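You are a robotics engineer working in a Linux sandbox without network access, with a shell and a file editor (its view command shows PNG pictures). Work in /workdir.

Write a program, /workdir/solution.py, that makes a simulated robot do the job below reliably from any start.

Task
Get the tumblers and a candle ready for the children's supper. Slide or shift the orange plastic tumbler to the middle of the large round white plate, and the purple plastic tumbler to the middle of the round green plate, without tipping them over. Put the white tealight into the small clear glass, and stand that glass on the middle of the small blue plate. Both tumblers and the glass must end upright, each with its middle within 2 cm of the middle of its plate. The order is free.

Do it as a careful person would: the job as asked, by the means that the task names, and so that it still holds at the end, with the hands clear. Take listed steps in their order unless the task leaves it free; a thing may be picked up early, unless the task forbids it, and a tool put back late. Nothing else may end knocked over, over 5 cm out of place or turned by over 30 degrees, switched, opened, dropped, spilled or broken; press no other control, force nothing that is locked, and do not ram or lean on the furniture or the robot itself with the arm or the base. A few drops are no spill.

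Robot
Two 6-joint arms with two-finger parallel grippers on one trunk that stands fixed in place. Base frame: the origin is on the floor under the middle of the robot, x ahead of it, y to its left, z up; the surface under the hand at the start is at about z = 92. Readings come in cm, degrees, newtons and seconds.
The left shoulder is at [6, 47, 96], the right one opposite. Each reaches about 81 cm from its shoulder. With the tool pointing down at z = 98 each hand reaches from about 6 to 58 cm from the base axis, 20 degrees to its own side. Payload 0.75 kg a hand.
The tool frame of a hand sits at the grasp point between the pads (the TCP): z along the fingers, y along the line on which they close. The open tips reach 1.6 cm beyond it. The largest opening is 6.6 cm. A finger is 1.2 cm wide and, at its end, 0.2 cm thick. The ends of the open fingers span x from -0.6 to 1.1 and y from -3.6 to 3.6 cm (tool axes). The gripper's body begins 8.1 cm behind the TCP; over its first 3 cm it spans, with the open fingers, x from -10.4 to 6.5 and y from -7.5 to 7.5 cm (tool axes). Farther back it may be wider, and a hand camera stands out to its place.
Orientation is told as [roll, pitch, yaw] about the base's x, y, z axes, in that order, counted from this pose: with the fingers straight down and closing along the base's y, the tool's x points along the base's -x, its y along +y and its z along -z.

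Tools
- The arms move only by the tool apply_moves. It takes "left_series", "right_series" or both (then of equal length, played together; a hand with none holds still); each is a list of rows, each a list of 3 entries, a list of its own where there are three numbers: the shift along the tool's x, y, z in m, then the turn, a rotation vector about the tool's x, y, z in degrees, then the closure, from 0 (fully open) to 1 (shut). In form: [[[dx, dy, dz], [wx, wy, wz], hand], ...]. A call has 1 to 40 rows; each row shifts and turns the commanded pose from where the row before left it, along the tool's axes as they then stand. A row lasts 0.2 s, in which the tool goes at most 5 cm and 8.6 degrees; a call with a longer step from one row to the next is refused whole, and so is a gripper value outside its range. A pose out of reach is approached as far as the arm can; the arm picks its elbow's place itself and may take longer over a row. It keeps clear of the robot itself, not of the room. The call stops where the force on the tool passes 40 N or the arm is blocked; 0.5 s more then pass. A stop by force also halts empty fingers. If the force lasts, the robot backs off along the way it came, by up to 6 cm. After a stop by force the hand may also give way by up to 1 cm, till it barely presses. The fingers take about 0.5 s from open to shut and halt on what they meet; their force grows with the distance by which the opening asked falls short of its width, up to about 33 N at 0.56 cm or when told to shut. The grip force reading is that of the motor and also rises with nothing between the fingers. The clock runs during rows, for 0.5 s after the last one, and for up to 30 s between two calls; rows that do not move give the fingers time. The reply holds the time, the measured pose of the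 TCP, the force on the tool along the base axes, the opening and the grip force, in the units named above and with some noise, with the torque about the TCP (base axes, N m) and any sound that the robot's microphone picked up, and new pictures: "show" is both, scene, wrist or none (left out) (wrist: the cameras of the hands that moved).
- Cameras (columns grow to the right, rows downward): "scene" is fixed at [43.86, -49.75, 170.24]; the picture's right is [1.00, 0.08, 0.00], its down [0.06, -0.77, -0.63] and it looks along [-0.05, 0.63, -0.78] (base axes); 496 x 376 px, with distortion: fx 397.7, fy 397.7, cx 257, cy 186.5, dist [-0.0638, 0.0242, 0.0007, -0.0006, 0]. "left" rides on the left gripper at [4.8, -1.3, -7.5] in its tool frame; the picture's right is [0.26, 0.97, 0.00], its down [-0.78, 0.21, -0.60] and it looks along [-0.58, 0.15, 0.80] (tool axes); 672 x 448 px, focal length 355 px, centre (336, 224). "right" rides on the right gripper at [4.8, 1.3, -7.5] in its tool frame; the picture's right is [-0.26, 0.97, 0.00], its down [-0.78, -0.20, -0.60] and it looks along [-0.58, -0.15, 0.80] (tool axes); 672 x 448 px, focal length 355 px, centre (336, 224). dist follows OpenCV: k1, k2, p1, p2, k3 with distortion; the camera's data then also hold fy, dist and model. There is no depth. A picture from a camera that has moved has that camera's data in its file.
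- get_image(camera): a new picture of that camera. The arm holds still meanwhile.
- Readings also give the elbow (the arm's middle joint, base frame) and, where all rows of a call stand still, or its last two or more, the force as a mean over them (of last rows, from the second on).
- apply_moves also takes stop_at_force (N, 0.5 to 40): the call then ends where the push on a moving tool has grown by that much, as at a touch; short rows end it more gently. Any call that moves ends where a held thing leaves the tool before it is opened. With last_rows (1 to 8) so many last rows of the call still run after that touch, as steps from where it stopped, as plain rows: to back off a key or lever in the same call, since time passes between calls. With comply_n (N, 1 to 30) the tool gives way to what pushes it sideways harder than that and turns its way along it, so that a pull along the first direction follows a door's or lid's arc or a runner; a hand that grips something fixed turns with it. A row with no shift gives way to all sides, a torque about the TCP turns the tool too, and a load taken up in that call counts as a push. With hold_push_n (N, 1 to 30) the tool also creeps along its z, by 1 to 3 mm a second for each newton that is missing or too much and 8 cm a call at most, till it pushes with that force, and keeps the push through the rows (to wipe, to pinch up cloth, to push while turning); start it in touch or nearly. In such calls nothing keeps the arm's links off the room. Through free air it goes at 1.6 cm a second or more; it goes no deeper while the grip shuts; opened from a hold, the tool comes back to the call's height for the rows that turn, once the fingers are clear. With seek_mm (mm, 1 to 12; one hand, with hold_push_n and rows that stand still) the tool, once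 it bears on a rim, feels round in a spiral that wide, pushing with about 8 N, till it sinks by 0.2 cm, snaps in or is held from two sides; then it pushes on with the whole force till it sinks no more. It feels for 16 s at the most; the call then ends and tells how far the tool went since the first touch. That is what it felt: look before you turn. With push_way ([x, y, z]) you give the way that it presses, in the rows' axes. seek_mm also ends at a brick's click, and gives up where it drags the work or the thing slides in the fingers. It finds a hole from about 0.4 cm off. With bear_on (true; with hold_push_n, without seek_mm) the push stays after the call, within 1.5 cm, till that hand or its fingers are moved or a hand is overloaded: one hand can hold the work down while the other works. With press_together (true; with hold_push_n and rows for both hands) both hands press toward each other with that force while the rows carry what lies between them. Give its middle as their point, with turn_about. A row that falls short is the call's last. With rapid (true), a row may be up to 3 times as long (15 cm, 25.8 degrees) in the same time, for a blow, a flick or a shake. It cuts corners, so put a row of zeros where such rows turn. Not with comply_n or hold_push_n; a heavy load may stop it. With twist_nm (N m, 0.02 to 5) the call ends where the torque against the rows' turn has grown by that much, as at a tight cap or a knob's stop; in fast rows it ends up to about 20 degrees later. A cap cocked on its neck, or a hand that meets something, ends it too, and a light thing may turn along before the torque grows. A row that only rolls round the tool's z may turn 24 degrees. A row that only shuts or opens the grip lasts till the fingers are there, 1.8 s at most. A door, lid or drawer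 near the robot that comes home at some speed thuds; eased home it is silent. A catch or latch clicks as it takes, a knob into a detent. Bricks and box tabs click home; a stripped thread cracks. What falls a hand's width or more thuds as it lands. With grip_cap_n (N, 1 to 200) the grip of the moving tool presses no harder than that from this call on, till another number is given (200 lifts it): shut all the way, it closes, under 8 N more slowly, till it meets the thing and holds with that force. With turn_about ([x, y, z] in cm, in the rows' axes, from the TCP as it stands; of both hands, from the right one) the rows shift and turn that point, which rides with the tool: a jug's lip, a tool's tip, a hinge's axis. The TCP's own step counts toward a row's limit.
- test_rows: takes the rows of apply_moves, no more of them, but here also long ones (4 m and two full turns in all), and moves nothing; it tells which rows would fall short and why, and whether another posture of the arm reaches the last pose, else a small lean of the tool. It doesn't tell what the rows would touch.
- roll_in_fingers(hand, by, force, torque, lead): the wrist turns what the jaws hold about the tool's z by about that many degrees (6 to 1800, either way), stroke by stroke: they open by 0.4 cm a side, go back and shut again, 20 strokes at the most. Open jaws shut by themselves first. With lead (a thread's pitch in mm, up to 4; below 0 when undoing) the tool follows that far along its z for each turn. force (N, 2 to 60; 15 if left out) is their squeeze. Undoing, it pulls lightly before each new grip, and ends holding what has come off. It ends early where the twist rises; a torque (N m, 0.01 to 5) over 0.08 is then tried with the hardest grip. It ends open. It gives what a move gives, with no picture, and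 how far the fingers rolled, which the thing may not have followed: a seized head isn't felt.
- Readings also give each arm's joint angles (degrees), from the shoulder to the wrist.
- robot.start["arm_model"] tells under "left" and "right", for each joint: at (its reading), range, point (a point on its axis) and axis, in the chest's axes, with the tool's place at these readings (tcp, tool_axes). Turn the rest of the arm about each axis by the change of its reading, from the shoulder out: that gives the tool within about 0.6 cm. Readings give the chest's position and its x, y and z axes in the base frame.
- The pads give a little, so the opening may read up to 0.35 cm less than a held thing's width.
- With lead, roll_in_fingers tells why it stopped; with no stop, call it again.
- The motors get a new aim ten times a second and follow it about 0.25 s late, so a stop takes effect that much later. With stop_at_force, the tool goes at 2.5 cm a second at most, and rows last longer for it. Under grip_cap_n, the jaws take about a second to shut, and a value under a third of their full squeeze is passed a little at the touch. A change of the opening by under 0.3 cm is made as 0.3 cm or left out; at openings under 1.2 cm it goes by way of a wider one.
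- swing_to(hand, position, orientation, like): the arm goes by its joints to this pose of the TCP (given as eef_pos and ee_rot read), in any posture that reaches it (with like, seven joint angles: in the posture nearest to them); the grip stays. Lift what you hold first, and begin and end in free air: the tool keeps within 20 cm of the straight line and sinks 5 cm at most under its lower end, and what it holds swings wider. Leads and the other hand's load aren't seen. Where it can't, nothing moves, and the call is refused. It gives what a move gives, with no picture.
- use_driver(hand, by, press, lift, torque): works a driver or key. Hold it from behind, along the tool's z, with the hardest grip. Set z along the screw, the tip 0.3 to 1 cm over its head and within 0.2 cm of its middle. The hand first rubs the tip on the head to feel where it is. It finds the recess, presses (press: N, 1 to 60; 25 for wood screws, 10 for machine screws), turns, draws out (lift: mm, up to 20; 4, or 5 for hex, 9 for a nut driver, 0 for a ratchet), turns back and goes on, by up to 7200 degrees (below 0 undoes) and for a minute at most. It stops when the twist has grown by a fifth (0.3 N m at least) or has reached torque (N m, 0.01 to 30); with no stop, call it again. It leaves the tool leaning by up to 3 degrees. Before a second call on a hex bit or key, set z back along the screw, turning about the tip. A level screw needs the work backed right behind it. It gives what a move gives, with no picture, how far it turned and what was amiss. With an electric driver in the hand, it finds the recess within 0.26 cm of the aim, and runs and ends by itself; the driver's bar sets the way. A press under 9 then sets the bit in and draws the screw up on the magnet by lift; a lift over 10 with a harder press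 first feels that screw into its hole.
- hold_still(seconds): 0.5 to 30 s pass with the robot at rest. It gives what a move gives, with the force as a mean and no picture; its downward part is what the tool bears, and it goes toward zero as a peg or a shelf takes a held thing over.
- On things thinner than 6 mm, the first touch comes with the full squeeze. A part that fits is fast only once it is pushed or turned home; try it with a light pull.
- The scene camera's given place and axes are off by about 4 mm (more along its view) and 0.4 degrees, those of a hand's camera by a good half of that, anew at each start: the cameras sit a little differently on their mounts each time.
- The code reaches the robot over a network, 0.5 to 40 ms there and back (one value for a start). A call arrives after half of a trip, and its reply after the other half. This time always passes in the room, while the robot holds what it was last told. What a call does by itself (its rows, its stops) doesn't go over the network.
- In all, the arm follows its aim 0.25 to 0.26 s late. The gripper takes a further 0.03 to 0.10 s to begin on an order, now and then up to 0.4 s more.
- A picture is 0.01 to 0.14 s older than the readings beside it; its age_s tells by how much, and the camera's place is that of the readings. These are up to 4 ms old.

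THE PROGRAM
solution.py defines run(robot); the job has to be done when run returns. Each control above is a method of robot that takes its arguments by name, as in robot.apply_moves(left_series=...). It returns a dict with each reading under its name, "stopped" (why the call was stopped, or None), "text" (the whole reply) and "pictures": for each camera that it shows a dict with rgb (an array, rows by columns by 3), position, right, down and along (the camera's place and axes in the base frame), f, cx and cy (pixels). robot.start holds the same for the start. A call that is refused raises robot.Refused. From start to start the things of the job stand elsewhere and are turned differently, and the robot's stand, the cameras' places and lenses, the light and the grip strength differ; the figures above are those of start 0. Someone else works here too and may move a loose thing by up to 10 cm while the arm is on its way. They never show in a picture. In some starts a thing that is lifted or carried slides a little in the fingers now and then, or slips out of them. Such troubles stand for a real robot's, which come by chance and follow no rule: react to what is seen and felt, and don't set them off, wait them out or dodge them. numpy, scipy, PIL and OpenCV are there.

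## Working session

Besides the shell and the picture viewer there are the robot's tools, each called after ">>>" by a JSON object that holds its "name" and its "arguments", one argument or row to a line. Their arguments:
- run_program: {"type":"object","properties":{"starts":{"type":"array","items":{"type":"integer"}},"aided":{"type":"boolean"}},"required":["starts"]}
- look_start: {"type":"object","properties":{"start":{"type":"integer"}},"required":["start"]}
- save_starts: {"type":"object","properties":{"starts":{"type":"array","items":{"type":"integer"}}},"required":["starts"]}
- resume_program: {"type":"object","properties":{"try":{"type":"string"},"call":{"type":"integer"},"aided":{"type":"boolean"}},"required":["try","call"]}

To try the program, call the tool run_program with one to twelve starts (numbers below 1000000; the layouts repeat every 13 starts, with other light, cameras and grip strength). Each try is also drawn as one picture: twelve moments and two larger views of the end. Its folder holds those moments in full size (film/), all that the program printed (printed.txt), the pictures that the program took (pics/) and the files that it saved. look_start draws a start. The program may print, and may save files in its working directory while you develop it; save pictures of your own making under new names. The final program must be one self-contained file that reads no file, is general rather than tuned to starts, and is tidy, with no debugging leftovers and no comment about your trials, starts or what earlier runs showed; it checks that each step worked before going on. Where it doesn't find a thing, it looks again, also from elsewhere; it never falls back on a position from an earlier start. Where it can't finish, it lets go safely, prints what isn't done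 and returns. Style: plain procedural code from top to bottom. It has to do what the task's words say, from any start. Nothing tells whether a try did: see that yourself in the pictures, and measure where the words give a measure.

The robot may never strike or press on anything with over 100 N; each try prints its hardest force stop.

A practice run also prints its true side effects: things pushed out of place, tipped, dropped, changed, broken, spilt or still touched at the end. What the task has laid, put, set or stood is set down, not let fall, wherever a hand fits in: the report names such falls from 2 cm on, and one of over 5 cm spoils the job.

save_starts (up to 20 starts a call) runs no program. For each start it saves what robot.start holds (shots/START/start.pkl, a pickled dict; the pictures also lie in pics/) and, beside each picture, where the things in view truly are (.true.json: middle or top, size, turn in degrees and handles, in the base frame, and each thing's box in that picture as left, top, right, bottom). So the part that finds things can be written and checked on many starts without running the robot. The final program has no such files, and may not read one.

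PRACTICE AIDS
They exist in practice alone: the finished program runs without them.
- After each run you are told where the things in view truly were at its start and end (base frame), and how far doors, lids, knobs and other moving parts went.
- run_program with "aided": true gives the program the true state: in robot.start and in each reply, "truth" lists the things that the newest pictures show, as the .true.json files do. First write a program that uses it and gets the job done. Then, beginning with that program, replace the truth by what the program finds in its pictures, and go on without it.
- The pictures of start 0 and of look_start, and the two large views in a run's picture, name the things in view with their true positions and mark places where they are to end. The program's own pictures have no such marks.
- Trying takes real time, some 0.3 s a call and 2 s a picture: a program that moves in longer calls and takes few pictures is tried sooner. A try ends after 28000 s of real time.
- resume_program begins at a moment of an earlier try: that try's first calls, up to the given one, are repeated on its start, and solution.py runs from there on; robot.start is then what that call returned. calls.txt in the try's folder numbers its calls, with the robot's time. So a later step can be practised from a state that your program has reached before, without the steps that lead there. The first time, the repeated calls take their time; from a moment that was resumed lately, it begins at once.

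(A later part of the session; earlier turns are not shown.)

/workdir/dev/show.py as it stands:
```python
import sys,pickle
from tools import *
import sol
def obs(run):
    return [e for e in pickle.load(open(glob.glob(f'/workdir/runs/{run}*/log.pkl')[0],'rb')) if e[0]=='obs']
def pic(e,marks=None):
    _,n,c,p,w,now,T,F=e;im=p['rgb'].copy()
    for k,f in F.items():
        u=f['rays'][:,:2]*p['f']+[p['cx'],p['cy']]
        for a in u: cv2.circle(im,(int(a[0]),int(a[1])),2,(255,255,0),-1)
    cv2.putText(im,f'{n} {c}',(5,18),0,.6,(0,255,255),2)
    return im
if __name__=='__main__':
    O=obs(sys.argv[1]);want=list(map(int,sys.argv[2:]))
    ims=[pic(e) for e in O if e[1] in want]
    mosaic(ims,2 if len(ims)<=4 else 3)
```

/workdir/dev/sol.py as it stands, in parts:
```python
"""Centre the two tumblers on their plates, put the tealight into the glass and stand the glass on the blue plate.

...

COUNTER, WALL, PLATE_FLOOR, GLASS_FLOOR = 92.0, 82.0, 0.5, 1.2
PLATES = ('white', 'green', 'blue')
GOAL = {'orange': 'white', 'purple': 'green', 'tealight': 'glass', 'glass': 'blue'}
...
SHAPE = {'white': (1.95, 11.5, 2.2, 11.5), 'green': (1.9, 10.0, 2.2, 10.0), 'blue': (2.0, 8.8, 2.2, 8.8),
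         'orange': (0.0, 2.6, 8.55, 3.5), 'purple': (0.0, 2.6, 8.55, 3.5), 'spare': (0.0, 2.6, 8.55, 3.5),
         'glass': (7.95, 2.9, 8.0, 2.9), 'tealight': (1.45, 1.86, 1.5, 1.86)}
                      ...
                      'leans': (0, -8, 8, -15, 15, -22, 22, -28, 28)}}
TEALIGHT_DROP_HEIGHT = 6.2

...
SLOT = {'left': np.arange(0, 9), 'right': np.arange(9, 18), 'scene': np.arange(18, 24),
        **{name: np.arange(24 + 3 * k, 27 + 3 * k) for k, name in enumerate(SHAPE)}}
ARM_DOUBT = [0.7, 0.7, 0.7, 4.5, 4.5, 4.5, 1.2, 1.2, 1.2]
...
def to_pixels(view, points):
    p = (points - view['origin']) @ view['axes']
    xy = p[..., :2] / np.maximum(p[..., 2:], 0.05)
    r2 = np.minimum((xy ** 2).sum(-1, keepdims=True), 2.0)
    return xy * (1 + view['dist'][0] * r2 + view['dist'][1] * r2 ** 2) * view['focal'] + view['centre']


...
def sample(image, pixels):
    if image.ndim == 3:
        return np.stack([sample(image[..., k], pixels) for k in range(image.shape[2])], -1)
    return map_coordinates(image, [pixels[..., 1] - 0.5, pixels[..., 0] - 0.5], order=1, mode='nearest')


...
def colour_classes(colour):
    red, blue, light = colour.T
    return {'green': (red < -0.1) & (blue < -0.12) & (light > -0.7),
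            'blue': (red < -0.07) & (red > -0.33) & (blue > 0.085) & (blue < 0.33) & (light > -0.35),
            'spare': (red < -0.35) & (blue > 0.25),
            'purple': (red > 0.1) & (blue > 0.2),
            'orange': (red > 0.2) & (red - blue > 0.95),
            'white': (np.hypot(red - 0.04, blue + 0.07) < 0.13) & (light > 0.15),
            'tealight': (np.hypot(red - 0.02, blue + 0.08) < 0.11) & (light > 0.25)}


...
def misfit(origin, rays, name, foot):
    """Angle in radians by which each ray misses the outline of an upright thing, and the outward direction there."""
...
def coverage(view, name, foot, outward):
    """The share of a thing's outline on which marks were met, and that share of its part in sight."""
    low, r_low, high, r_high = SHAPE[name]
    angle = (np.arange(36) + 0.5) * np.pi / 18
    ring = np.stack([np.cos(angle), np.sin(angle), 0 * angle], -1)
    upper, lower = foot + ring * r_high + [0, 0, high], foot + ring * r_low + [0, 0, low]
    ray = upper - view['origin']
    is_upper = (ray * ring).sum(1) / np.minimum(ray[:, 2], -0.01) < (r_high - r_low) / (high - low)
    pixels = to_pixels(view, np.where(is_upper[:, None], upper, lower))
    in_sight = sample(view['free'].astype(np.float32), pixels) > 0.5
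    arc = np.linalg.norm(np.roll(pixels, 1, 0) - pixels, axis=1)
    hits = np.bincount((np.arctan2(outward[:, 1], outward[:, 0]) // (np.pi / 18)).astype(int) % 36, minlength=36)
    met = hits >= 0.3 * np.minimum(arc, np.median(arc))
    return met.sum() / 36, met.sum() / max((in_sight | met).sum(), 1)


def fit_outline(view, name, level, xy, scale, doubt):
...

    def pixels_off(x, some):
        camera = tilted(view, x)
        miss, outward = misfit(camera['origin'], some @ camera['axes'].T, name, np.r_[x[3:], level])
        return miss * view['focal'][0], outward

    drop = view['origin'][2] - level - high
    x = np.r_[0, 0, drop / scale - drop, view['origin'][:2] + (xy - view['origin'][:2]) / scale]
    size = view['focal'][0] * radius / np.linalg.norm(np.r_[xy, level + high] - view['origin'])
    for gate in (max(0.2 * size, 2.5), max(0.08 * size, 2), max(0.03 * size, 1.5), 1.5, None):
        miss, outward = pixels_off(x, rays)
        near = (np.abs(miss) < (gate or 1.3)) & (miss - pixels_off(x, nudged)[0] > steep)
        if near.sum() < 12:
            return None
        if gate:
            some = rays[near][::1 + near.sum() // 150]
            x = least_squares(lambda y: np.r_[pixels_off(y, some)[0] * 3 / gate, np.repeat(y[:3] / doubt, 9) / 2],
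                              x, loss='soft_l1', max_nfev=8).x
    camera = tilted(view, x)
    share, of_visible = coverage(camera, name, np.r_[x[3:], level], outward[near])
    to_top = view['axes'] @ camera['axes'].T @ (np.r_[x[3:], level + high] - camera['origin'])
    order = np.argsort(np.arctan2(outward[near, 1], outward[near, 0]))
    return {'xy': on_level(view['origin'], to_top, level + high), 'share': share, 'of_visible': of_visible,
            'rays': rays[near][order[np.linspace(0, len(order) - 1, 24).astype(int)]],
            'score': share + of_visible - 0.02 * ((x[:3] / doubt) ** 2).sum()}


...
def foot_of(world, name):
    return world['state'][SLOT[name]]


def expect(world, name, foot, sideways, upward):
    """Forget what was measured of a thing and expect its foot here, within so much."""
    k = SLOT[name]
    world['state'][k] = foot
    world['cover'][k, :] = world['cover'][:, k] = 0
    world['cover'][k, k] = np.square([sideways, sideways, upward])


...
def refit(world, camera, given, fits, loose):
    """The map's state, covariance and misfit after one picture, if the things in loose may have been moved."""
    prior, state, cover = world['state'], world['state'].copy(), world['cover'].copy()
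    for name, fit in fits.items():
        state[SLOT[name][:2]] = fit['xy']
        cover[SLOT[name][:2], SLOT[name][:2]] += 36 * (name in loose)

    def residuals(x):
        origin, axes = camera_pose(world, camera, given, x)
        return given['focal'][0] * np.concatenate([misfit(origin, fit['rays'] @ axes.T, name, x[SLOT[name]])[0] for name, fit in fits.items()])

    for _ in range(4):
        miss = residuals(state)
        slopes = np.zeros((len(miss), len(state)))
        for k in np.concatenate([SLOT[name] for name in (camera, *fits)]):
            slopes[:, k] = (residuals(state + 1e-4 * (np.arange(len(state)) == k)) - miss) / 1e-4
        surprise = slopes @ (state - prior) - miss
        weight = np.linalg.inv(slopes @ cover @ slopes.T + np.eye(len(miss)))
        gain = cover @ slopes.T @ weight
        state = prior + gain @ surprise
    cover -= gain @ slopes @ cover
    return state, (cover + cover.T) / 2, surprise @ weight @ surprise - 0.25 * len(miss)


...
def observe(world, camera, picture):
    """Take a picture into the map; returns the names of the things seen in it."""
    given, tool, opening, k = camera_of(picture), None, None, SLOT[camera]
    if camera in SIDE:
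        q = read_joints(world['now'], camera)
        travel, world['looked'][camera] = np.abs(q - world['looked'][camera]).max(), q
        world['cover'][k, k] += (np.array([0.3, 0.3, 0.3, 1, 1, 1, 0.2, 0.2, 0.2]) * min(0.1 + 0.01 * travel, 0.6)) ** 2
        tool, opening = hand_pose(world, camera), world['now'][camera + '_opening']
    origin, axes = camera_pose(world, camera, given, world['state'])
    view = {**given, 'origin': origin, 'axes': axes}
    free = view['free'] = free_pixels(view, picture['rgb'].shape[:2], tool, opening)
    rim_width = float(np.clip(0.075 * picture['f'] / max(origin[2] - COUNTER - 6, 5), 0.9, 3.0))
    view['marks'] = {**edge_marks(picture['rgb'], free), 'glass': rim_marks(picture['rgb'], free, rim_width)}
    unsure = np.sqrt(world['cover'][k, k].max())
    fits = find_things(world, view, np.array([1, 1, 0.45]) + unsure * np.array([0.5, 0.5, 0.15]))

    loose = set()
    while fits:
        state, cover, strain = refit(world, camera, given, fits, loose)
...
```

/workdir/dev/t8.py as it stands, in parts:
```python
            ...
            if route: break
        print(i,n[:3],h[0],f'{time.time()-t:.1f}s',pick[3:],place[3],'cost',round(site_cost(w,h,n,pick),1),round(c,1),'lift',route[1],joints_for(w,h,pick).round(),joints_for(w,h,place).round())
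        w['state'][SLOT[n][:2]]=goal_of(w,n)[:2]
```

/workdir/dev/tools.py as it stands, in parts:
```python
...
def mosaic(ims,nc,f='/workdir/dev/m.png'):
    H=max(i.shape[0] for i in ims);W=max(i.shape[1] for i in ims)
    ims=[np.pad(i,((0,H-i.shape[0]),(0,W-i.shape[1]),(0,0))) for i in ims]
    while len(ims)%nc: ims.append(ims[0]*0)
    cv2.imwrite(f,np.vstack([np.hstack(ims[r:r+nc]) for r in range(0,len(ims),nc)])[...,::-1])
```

View /workdir/dev/m.png

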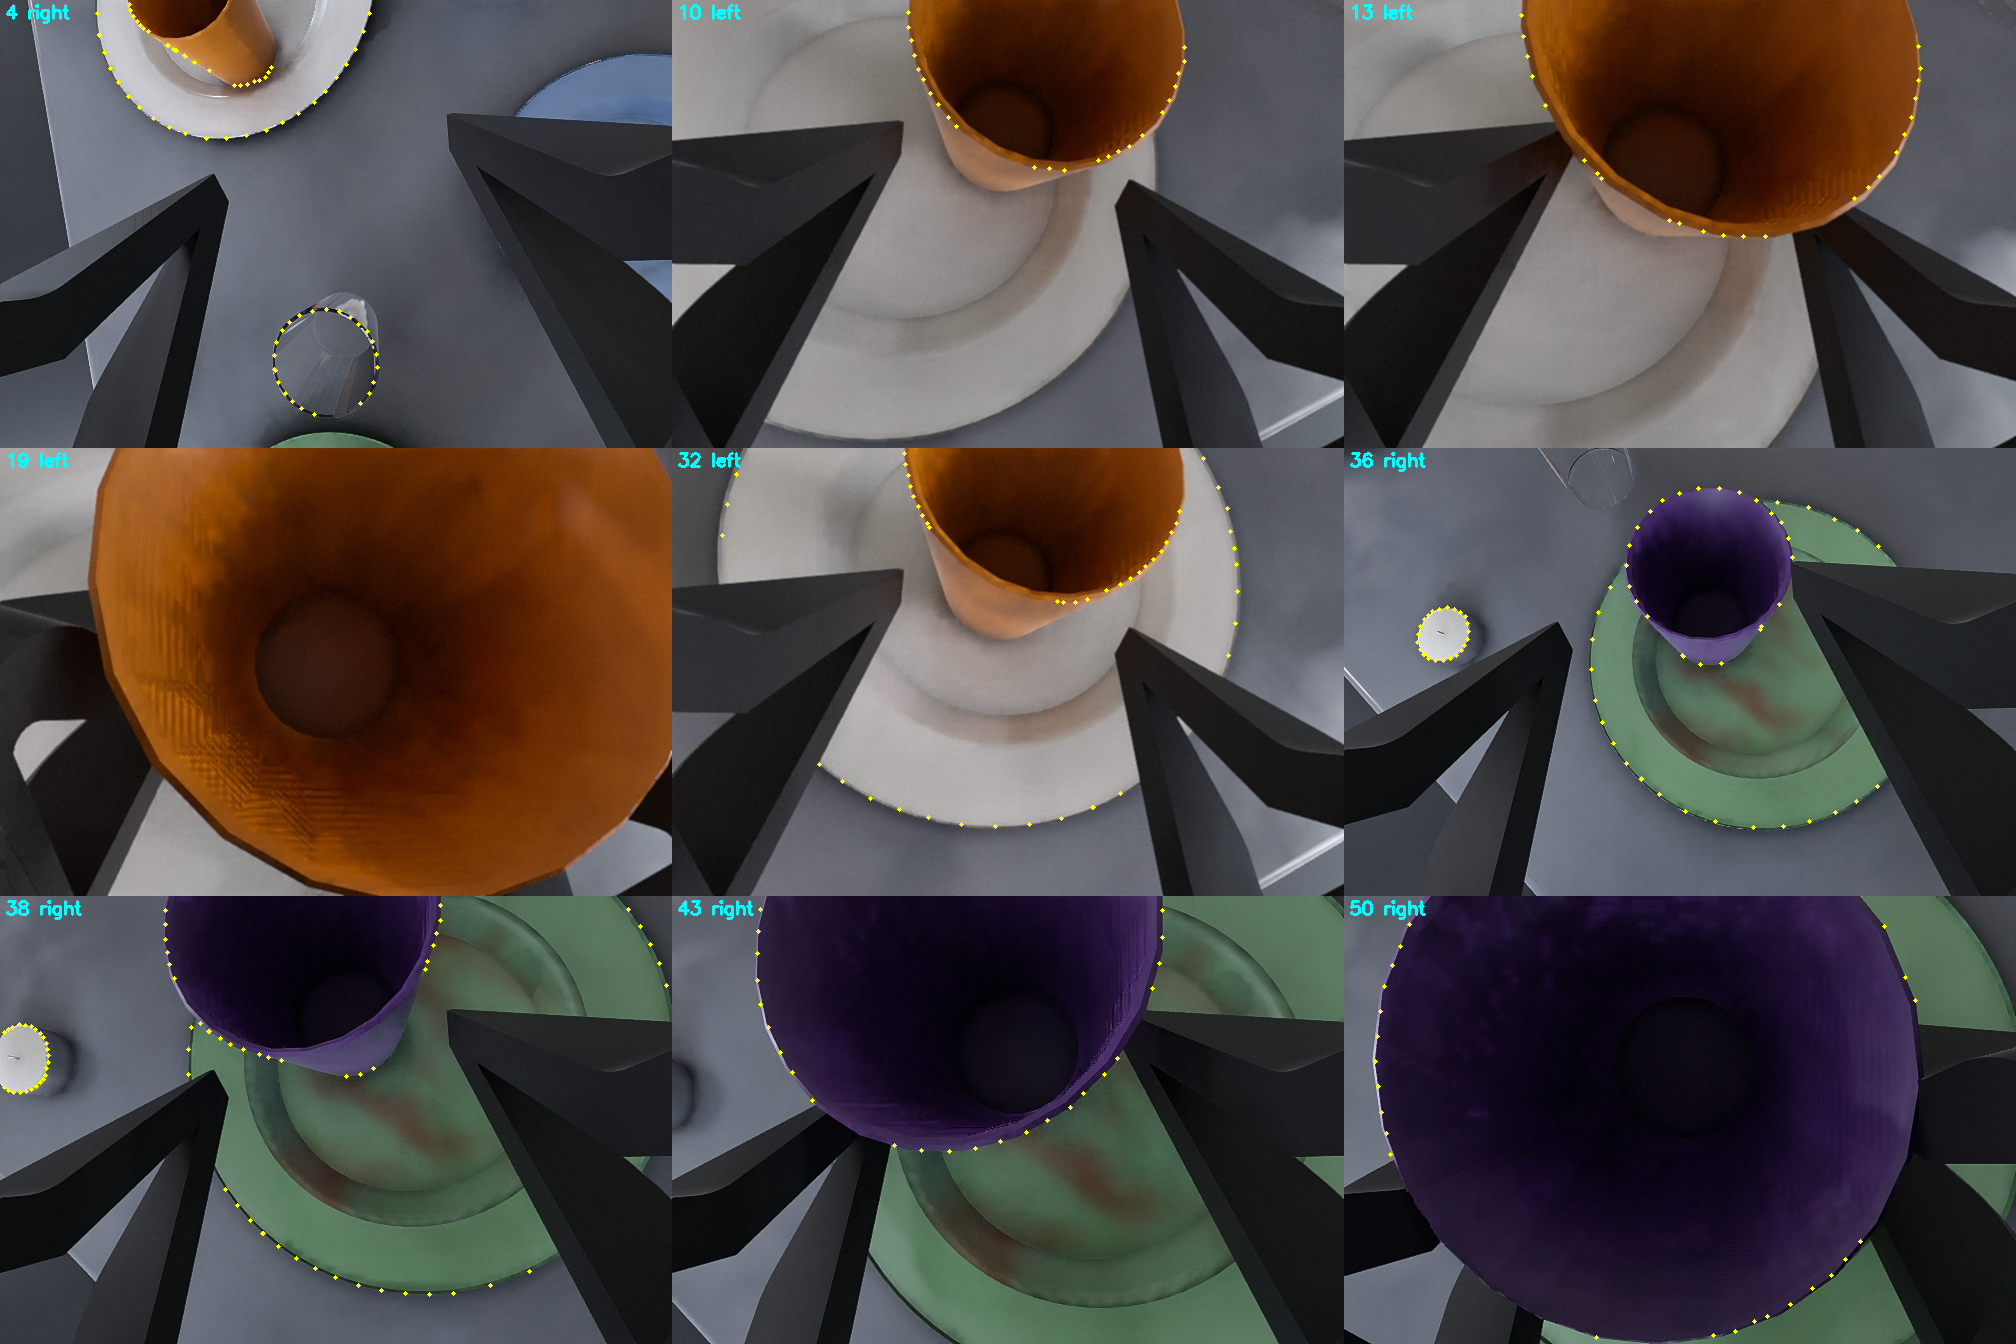

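```bash
cd /workdir; python - <<'E'
s=open('dev/sol.py').read()
def rep(a,b,n=1):
    global s
    assert s.count(a)>=1,a
    s=s.replace(a,b)
rep("""            'orange': (red > 0.2) & (red - blue > 0.95),
            'white': (np.hypot(red - 0.04, blue + 0.07) < 0.13) & (light > 0.15),""","""            'orange': (red > 0.15) & (red - blue > 0.45),
            'white': (np.hypot(red - 0.04, blue + 0.07) < 0.13) & (light > -0.1),""")
rep("""    in_sight = sample(view['free'].astype(np.float32), pixels) > 0.5
""","""    in_sight = sample(view['free'].astype(np.float32), pixels) > 0.5
    for other, other_foot in view['solid'].items():
        if other != name and other_foot[2] + SHAPE[other][2] > foot[2] + high + 0.8:
            in_sight &= misfit(view['origin'], outline - view['origin'], other, other_foot)[0] > 0
""")
rep("""    pixels = to_pixels(view, np.where(is_upper[:, None], upper, lower))
""","""    outline = np.where(is_upper[:, None], upper, lower)
    pixels = to_pixels(view, outline)
""")
rep("""    size = view['focal'][0] * radius / np.linalg.norm(np.r_[xy, level + high] - view['origin'])
    for gate in (max(0.2 * size, 2.5), max(0.08 * size, 2), max(0.03 * size, 1.5), 1.5, None):
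        miss, outward = pixels_off(x, rays)
        near = (np.abs(miss) < (gate or 1.3)) & (miss - pixels_off(x, nudged)[0] > steep)
""","""    per_cm = view['focal'][0] / np.linalg.norm(np.r_[xy, level + high] - view['origin'])
    fine = np.hypot(1.2, 0.06 * per_cm)
    for gate in (*np.hypot(fine, np.array([0.2, 0.08, 0.025, 0]) * radius * per_cm), None):
        miss, outward = pixels_off(x, rays)
        near = (np.abs(miss) < (gate or fine)) & (miss - pixels_off(x, nudged)[0] > steep)
""")
rep("""            'score': share""","""            'blur': np.hypot(1.0, 0.1 * per_cm) / view['focal'][0],
            'score': share""")
rep("""        return given['focal'][0] * np.concatenate([misfit(origin, fit['rays'] @ axes.T, name, x[SLOT[name]])[0] for name, fit in fits.items()])""",
"""        return np.concatenate([misfit(origin, fit['rays'] @ axes.T, name, x[SLOT[name]])[0] / fit['blur'] for name, fit in fits.items()])""")
rep("""    view = {**given, 'origin': origin, 'axes': axes}
""","""    view = {**given, 'origin': origin, 'axes': axes, 'solid': {name: foot_of(world, name) for name in world['known'] - {'glass'}}}
""")
rep("surprise @ weight @ surprise - 0.25 * len(miss)","surprise @ weight @ surprise - 0.15 * len(miss)")
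rep("PLATE_FLOOR, GLASS_FLOOR = 92.0, 82.0, 0.5, 1.2","PLATE_FLOOR, GLASS_FLOOR = 92.0, 82.0, 0.5, 0.9")
rep("TEALIGHT_DROP_HEIGHT = 6.2","TEALIGHT_DROP_HEIGHT = 6.9")
open('dev/sol.py','w').write(s)
E
cat > dev/replay.py <<'E'
import sys,copy,time
from show import *
from sol import *
np.set_printoptions(suppress=True,precision=2,linewidth=220)
orig=sol.find_things;last={}
def ft(*a):
    f=orig(*a);last.clear();last.update(f);return f
sol.find_things=ft
O=obs(sys.argv[1]);want=list(map(int,sys.argv[2:]));ims=[]
w=None;prev=None
for e in O:
    _,n,c,p,w0,now,T,F=e
    if w is None:
        w=copy.deepcopy(w0);w['state']=np.r_[np.zeros(24),np.ravel([[50,0,92+.5*(k in('orange','purple'))] for k in SHAPE])]
        w['cover']=np.diag(np.r_[ARM_DOUBT,ARM_DOUBT,[.4]*3,[.5]*3,[40,40,.05]*8]**2);w['known']=set();prev={}
    for k in T:
        if k in prev and k in GOAL and np.linalg.norm(T[k]-prev[k])>.15:
            expect(w,k,np.r_[foot_of(w,k)[:2]+(T[k]-prev[k])[:2],T[k][2]-{'glass':4,'tealight':.75}.get(k,4.3)],1,.1)
    prev=dict(T);w['now']=now;t=time.time()
    r=observe(w,c,p)
    print(n,c[0],f'{time.time()-t:.1f}',' '.join(f"{k[:2]}{'' if k in r else '!'}({f['share']:.2f},{f['of_visible']:.2f})"+(str((foot_of(w,k)-np.r_[T[k][:2],92]).round(1).tolist()).replace(' ','') if k in T else '') for k,f in last.items()),w['state'][SLOT[c]].round(1).tolist() if c!='scene' else '')
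    if n in want: ims.append(pic(('',n,c,p,w,now,T,dict(last))))
    if want and n>=max(want): break
if ims: mosaic(ims,3)
E
cd dev; rm -f m.png; OMP_NUM_THREADS=1 python replay.py 005 8 10 13 32 36 38 43 50 100
```

```text
0 s 1.0 gr(0.89,0.89)[0.5,-0.6,0.0] bl(1.00,1.00)[0.7,-0.5,0.0] or(0.94,0.94)[0.6,-0.4,0.5] te(0.94,0.94)[0.5,-0.7,-0.0] 
0 l 0.4  [0.0, 0.0, 0.0, 0.0, 0.0, 0.0, 0.0, 0.0, 0.0]
0 r 0.6 gr(0.89,1.00)[0.3,-0.5,-0.0] bl(0.67,1.00)[0.3,-0.4,-0.0] pu(1.00,1.00)[0.3,-0.6,0.5] gl(0.78,1.00)[0.3,-0.4,0.0] te(0.58,1.00)[0.2,-0.5,0.0] [-0.1, 0.0, 0.0, 0.0, 2.2, -1.0, 0.6, -0.3, 0.3]
2 s 0.6 gr(0.89,0.89)[0.3,-0.6,-0.0] bl(1.00,1.00)[0.4,-0.5,-0.0] or(0.94,0.94)[0.3,-0.3,0.5] pu(0.81,0.81)[0.3,-0.6,0.5] te(0.92,0.92)[0.2,-0.6,0.0] 
4 r 0.5 wh(0.50,1.00)[0.4,-0.3,-0.0] or(0.33,0.60)[0.3,-0.3,0.5] gl(0.92,0.92)[0.3,-0.5,0.0] [-0.4, 0.3, 0.1, 1.1, 1.4, -1.1, 0.6, -0.8, 0.4]
8 l 0.5 wh(0.64,0.88)[0.7,-0.0,-0.0] or(0.86,0.97)[0.6,-0.1,0.5] te(0.92,1.00)[0.6,-0.4,0.0] [-0.5, -0.0, 0.0, 4.6, -4.3, 7.9, -1.3, -0.7, -0.1]
10 l 0.2 wh(0.31,1.00)[0.7,0.0,-0.1] or(0.56,0.95)[0.6,-0.0,0.5] [-0.5, 0.1, 0.2, 3.9, -4.2, 8.3, -1.2, -0.8, 0.3]
13 l 0.2 or(0.42,0.94)[0.6,0.0,0.6] [-0.7, 0.3, 0.3, 4.2, -3.9, 7.8, -1.0, -0.7, 0.5]
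15 l 0.2 or(0.50,1.00)[0.6,0.0,0.6] [-0.8, 0.4, 0.3, 4.2, -3.7, 7.7, -0.9, -0.7, 0.6]
19 l 0.1  [-0.8, 0.4, 0.3, 4.2, -3.7, 7.7, -0.9, -0.7, 0.6]
23 l 0.1  [-0.8, 0.4, 0.3, 4.2, -3.7, 7.7, -0.9, -0.7, 0.6]
24 s 0.9 wh(0.75,0.75)[0.6,0.1,-0.1] gr(0.89,0.89)[0.7,-0.2,-0.0] bl(1.00,1.00)[0.7,-0.0,-0.0] pu(0.83,0.83)[0.7,-0.3,0.5] te(0.92,0.92)[0.6,-0.3,0.0] 
27 l 0.2 or(0.28,1.00)[0.5,0.0,1.2] [-0.9, 0.3, 0.3, 4.2, -3.6, 7.7, -0.9, -0.7, 0.5]
32 l 0.4 wh(0.47,1.00)[0.7,0.0,-0.1] or(0.53,1.00)[0.7,-0.0,0.5] [-0.7, 0.5, 0.0, 4.5, -4.1, 7.8, -1.0, -0.6, 0.5]
36 r 0.6 gr(0.67,1.00)[0.8,-0.3,-0.1] pu(0.94,1.00)[0.7,-0.3,0.5] te(1.00,1.00)[0.7,-0.3,0.0] [-0.5, -0.1, 0.1, 1.0, 1.7, -1.9, 1.0, -0.2, 0.2]
38 r 0.5 gr(0.42,1.00)[0.8,-0.3,-0.1] pu(0.47,0.85)[0.7,-0.3,0.5] te(0.72,1.00)[0.6,-0.3,0.0] [-0.5, 0.1, -0.2, 0.8, 2.0, -1.6, 1.1, -0.3, 0.1]
43 r 0.3 pu(0.53,1.00)[0.7,-0.3,0.6] [-0.6, 0.1, -0.3, 0.8, 2.1, -1.6, 1.1, -0.2, 0.1]
46 r 0.2 pu(0.31,1.00)[0.6,-0.3,0.6] [-0.4, 0.2, -0.1, 0.8, 2.0, -1.6, 1.0, -0.3, 0.2]
50 r 0.2 pu(0.47,1.00)[0.4,-0.5,1.1] [-0.4, 0.2, -0.1, 0.7, 2.0, -1.6, 1.1, -0.2, 0.2]
51 s 1.5 wh(0.89,0.89)[0.7,0.1,-0.1] gr(0.81,0.94)[0.8,-0.3,-0.1] bl(1.00,1.00)[0.8,-0.0,-0.0] or(1.00,1.00)[0.7,0.0,0.5] pu(0.69,0.69)[0.4,-0.6,1.1] gl(0.61,0.96)[-4.9,-9.0,0.0] te(0.94,0.94)[0.7,-0.3,0.0] 
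52 r 0.4 pu(0.47,1.00)[0.5,-0.6,1.1] [-0.3, 0.3, -0.1, 0.7, 1.9, -1.4, 1.2, -0.3, 0.2]
57 r 0.5 gr(0.47,1.00)[0.8,-0.3,-0.1] pu(0.47,0.85)[0.7,-0.2,0.5] te(0.42,1.00)[0.6,-0.3,0.0] [-0.3, 0.3, -0.2, 0.8, 1.8, -1.5, 1.1, -0.4, 0.2]
60 r 0.5 gr(0.64,0.96)[0.8,-0.3,-0.1] pu(0.94,0.94)[0.7,-0.2,0.6] te(0.58,1.00)[0.6,-0.3,0.0] [-0.2, 0.3, -0.2, 1.0, 1.7, -1.6, 1.1, -0.4, 0.2]
62 r 0.4 gr(0.44,0.94)[0.8,-0.3,-0.1] pu(0.47,0.85)[0.7,-0.2,0.6] [-0.3, 0.3, -0.2, 0.8, 1.8, -1.5, 1.1, -0.4, 0.2]
66 r 0.4 gr(0.28,1.00)[0.8,-0.3,-0.1] pu(0.53,1.00)[0.7,-0.2,0.6] [-0.3, 0.4, -0.3, 0.9, 1.8, -1.6, 1.1, -0.4, 0.2]
69 r 0.4 gr(0.28,1.00)[0.8,-0.3,-0.1] pu(0.50,1.00)[0.7,-0.2,0.6] [-0.3, 0.4, -0.3, 0.9, 1.8, -1.5, 1.1, -0.4, 0.2]
73 r 0.2  [-0.3, 0.4, -0.3, 0.9, 1.8, -1.5, 1.1, -0.4, 0.2]
76 r 0.3  [-0.3, 0.4, -0.3, 0.9, 1.8, -1.5, 1.1, -0.4, 0.2]
77 s 1.2 wh(0.89,0.89)[0.7,0.1,-0.1] gr(0.78,0.88)[0.8,-0.3,-0.1] bl(1.00,1.00)[0.7,-0.0,-0.0] or(1.00,1.00)[0.7,0.0,0.5] pu(0.86,0.86)[0.8,-0.5,1.5] gl!(0.39,0.64)[-5.0,-9.0,0.0] te(0.94,0.94)[0.6,-0.3,0.0] 
79 r 0.2  [-0.3, 0.4, -0.3, 0.9, 1.8, -1.5, 1.0, -0.3, 0.2]
84 r 0.2 gr(0.47,0.89)[0.8,-0.3,-0.1] pu(0.47,0.89)[0.8,-0.2,0.5] [-0.3, 0.4, -0.3, 0.8, 1.9, -1.6, 1.1, -0.3, 0.2]
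87 r 0.8 wh(0.47,1.00)[0.7,-0.0,-0.1] gr(0.36,1.00)[0.8,-0.3,-0.1] bl!(0.31,0.65)[0.8,-0.1,-0.0] or(0.42,1.00)[0.7,0.0,0.6] sp(0.78,0.78)[0.9,0.2,0.0] te(0.75,1.00)[0.6,-0.3,0.1] [-0.4, 0.1, -0.3, 0.7, 2.4, -1.2, 1.1, -0.3, 0.2]
89 r 0.2 te(1.00,1.00)[0.6,-0.3,0.0] [-0.4, 0.1, -0.3, 0.7, 2.4, -1.2, 1.1, -0.3, 0.3]
91 r 0.2 te(1.00,1.00)[0.6,-0.3,0.0] [-0.4, 0.1, -0.2, 0.7, 2.5, -1.2, 1.1, -0.4, 0.3]
94 r 0.1 te(0.83,1.00)[0.5,-0.2,0.0] [-0.3, 0.1, -0.2, 0.8, 2.5, -1.1, 1.1, -0.3, 0.3]
97 r 0.3 bl(0.47,1.00)[0.8,-0.2,-0.0] sp(0.50,1.00)[0.9,0.2,0.0] te(0.69,0.93)[0.8,-0.1,9.8] [-0.3, 0.2, -0.1, 0.6, 1.8, -0.8, 1.1, -0.3, 0.4]
100 r 0.6 bl(0.47,1.00)[0.8,-0.2,-0.0] gl(0.53,0.90)[0.7,-0.2,0.0] te(0.69,0.86)[0.8,-0.1,8.8] [-0.3, 0.2, -0.1, 0.7, 1.8, -0.9, 1.1, -0.3, 0.4]
```

View /workdir/dev/m.png

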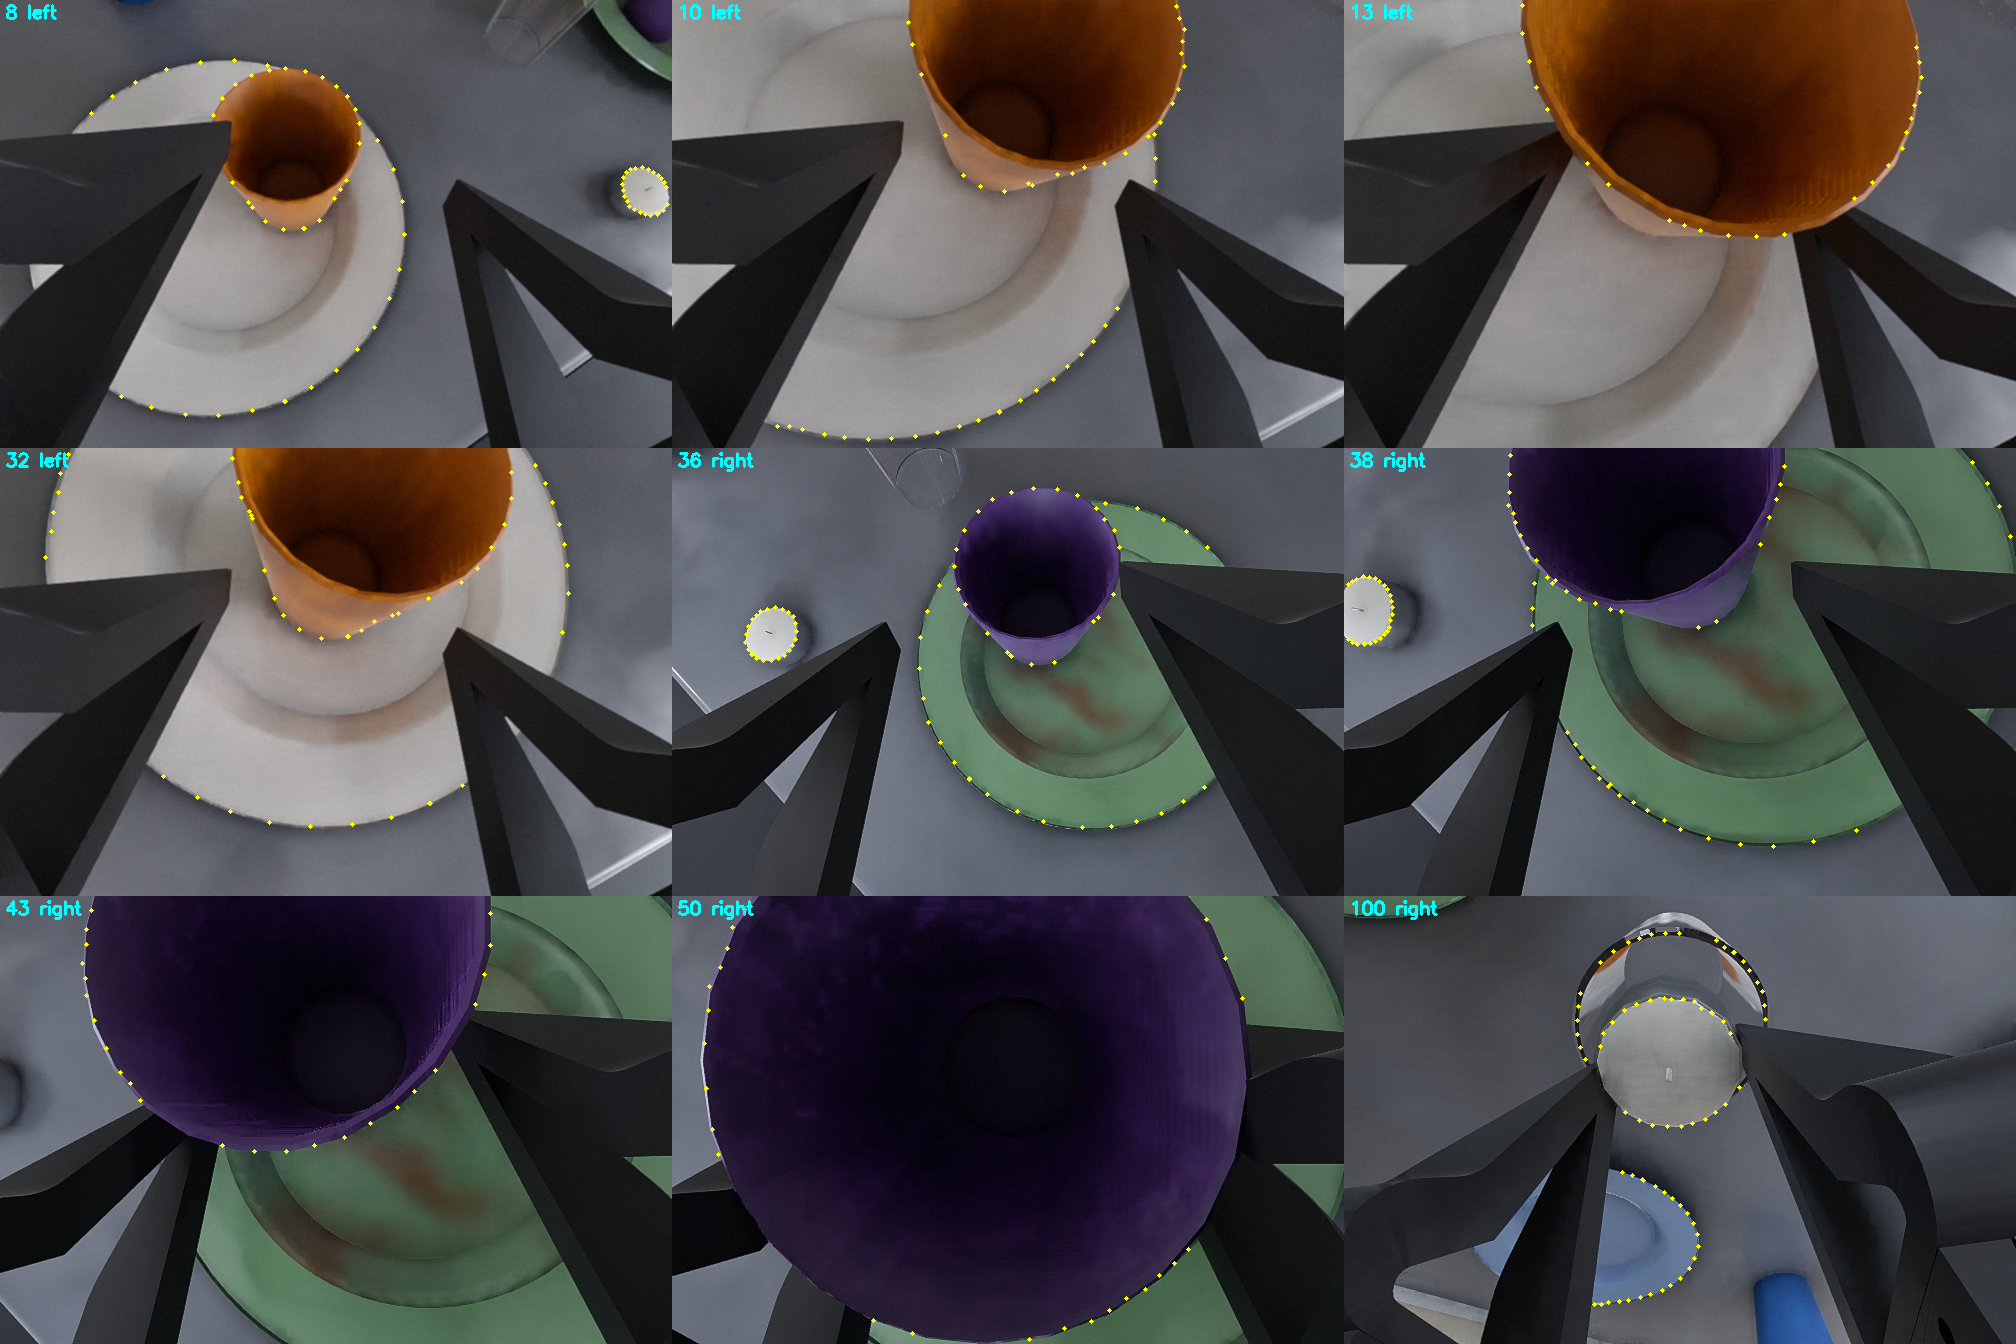

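```bash
cd /workdir/dev; cat > marks.py <<'E'
import sys,copy
from show import *
from sol import *
np.set_printoptions(suppress=True,precision=2,linewidth=220)
def view_for(e):
    _,n,c,p,w,now,T,F=e;w=copy.deepcopy(w);w['now']=now;got={}
    orig=sol.find_things
    def ft(world,view,*a): got['v']=view;got['a']=a;got['f']=orig(world,view,*a);return got['f']
    sol.find_things=ft;observe(w,c,p);sol.find_things=orig
    return w,got
if __name__=='__main__':
  ims=[]
  for spec in sys.argv[1:]:
    run,n,name=spec.split(':')[:3];e=[e for e in obs(run) if e[1]==int(n)][0]
    fo=sol.fit_outline
    def f2(view,nm,level,xy,scale,doubt):
        r=fo(view,nm,level,xy,scale,doubt)
        if nm==name: print(spec,xy,round(scale,2),r and {k:np.round(v,2) for k,v in r.items() if k not in('rays','blur')})
        return r
    sol.fit_outline=f2;w,g=view_for(e);sol.fit_outline=fo
    v=g['v'];im=e[3]['rgb'];k=1 if e[2]!='scene' else 3
    im=cv2.resize(im,None,fx=k,fy=k,interpolation=cv2.INTER_CUBIC)
    for u in v['marks'][name][0]*k: im[int(u[1]),int(u[0])]=(255,255,0)
    if k>1:
        c=(to_pixels(v,foot_of(w,name)+[0,0,4])*k).astype(int);im=np.pad(im,((400,400),(400,400),(0,0)))[c[1]+176:c[1]+624,c[0]+64:c[0]+736]
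    ims.append(im)
  mosaic(ims,3)
E
rm -f m.png; python marks.py 005:0:purple 005:51:glass 005:97:glass 005:100:glass 005:24:spare 005:36:glass
```

```text
005:0:purple [ 42.59 -26.94] 0.93 {'xy': array([ 42.43, -26.76]), 'share': np.float64(0.75), 'of_visible': np.float64(0.75), 'score': np.float64(1.49)}
005:0:purple [ 39.79 -19.59] 0.8 {'xy': array([ 42.28, -26.37]), 'share': np.float64(0.64), 'of_visible': np.float64(0.64), 'score': np.float64(1.27)}
005:0:purple [ 39.44 -17.49] 0.8 {'xy': array([ 41.92, -25.09]), 'share': np.float64(0.31), 'of_visible': np.float64(0.31), 'score': np.float64(0.6)}
005:51:glass [ 40.38 -21.01] 0.86 {'xy': array([ 40.65, -21.45]), 'share': np.float64(0.61), 'of_visible': np.float64(0.96), 'score': np.float64(1.56)}
005:51:glass [ 41.83 -24.2 ] 0.8 None
005:51:glass [ 41.54 -14.92] 0.8 None
005:97:glass [ 46.38 -12.66] 1.0 {'xy': array([ 46.27, -12.76]), 'share': np.float64(0.56), 'of_visible': np.float64(0.87), 'score': np.float64(1.29)}
005:97:glass [55.37  2.13] 0.8 {'xy': array([55.5,  2.5]), 'share': np.float64(0.25), 'of_visible': np.float64(0.32), 'score': np.float64(0.13)}
005:97:glass [57.11 -9.76] 1.0 {'xy': array([56.99, -9.63]), 'share': np.float64(0.19), 'of_visible': np.float64(0.44), 'score': np.float64(0.51)}
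005:100:glass [ 46.09 -12.95] 0.93 {'xy': array([ 46.28, -12.75]), 'share': np.float64(0.53), 'of_visible': np.float64(0.9), 'score': np.float64(1.41)}
005:100:glass [ 56.53 -10.05] 0.93 {'xy': array([ 56.53, -10.05]), 'share': np.float64(0.19), 'of_visible': np.float64(0.41), 'score': np.float64(0.57)}
005:100:glass [54.79  1.55] 0.8 {'xy': array([55.17,  1.84]), 'share': np.float64(0.25), 'of_visible': np.float64(0.33), 'score': np.float64(0.3)}
005:24:spare [59.8  18.08] 0.8 {'xy': array([64.8 , 12.43]), 'share': np.float64(0.69), 'of_visible': np.float64(0.69), 'score': np.float64(1.36)}
005:24:spare [64.7  12.48] 0.93 {'xy': array([64.8 , 12.43]), 'share': np.float64(0.69), 'of_visible': np.float64(0.69), 'score': np.float64(1.36)}
005:24:spare [62.6  14.93] 0.86 {'xy': array([64.8 , 12.43]), 'share': np.float64(0.69), 'of_visible': np.float64(0.69), 'score': np.float64(1.36)}
005:36:glass [ 44.77 -26.64] 0.8 {'xy': array([ 44.72, -26.32]), 'share': np.float64(0.28), 'of_visible': np.float64(0.33), 'score': np.float64(-0.38)}
005:36:glass [ 43.61 -19.68] 0.8 {'xy': array([ 44.45, -19.77]), 'share': np.float64(0.11), 'of_visible': np.float64(0.17), 'score': np.float64(0.18)}
005:36:glass [ 40.71 -28.67] 0.8 {'xy': array([ 40.54, -29.27]), 'share': np.float64(0.17), 'of_visible': np.float64(0.21), 'score': np.float64(0.37)}
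```

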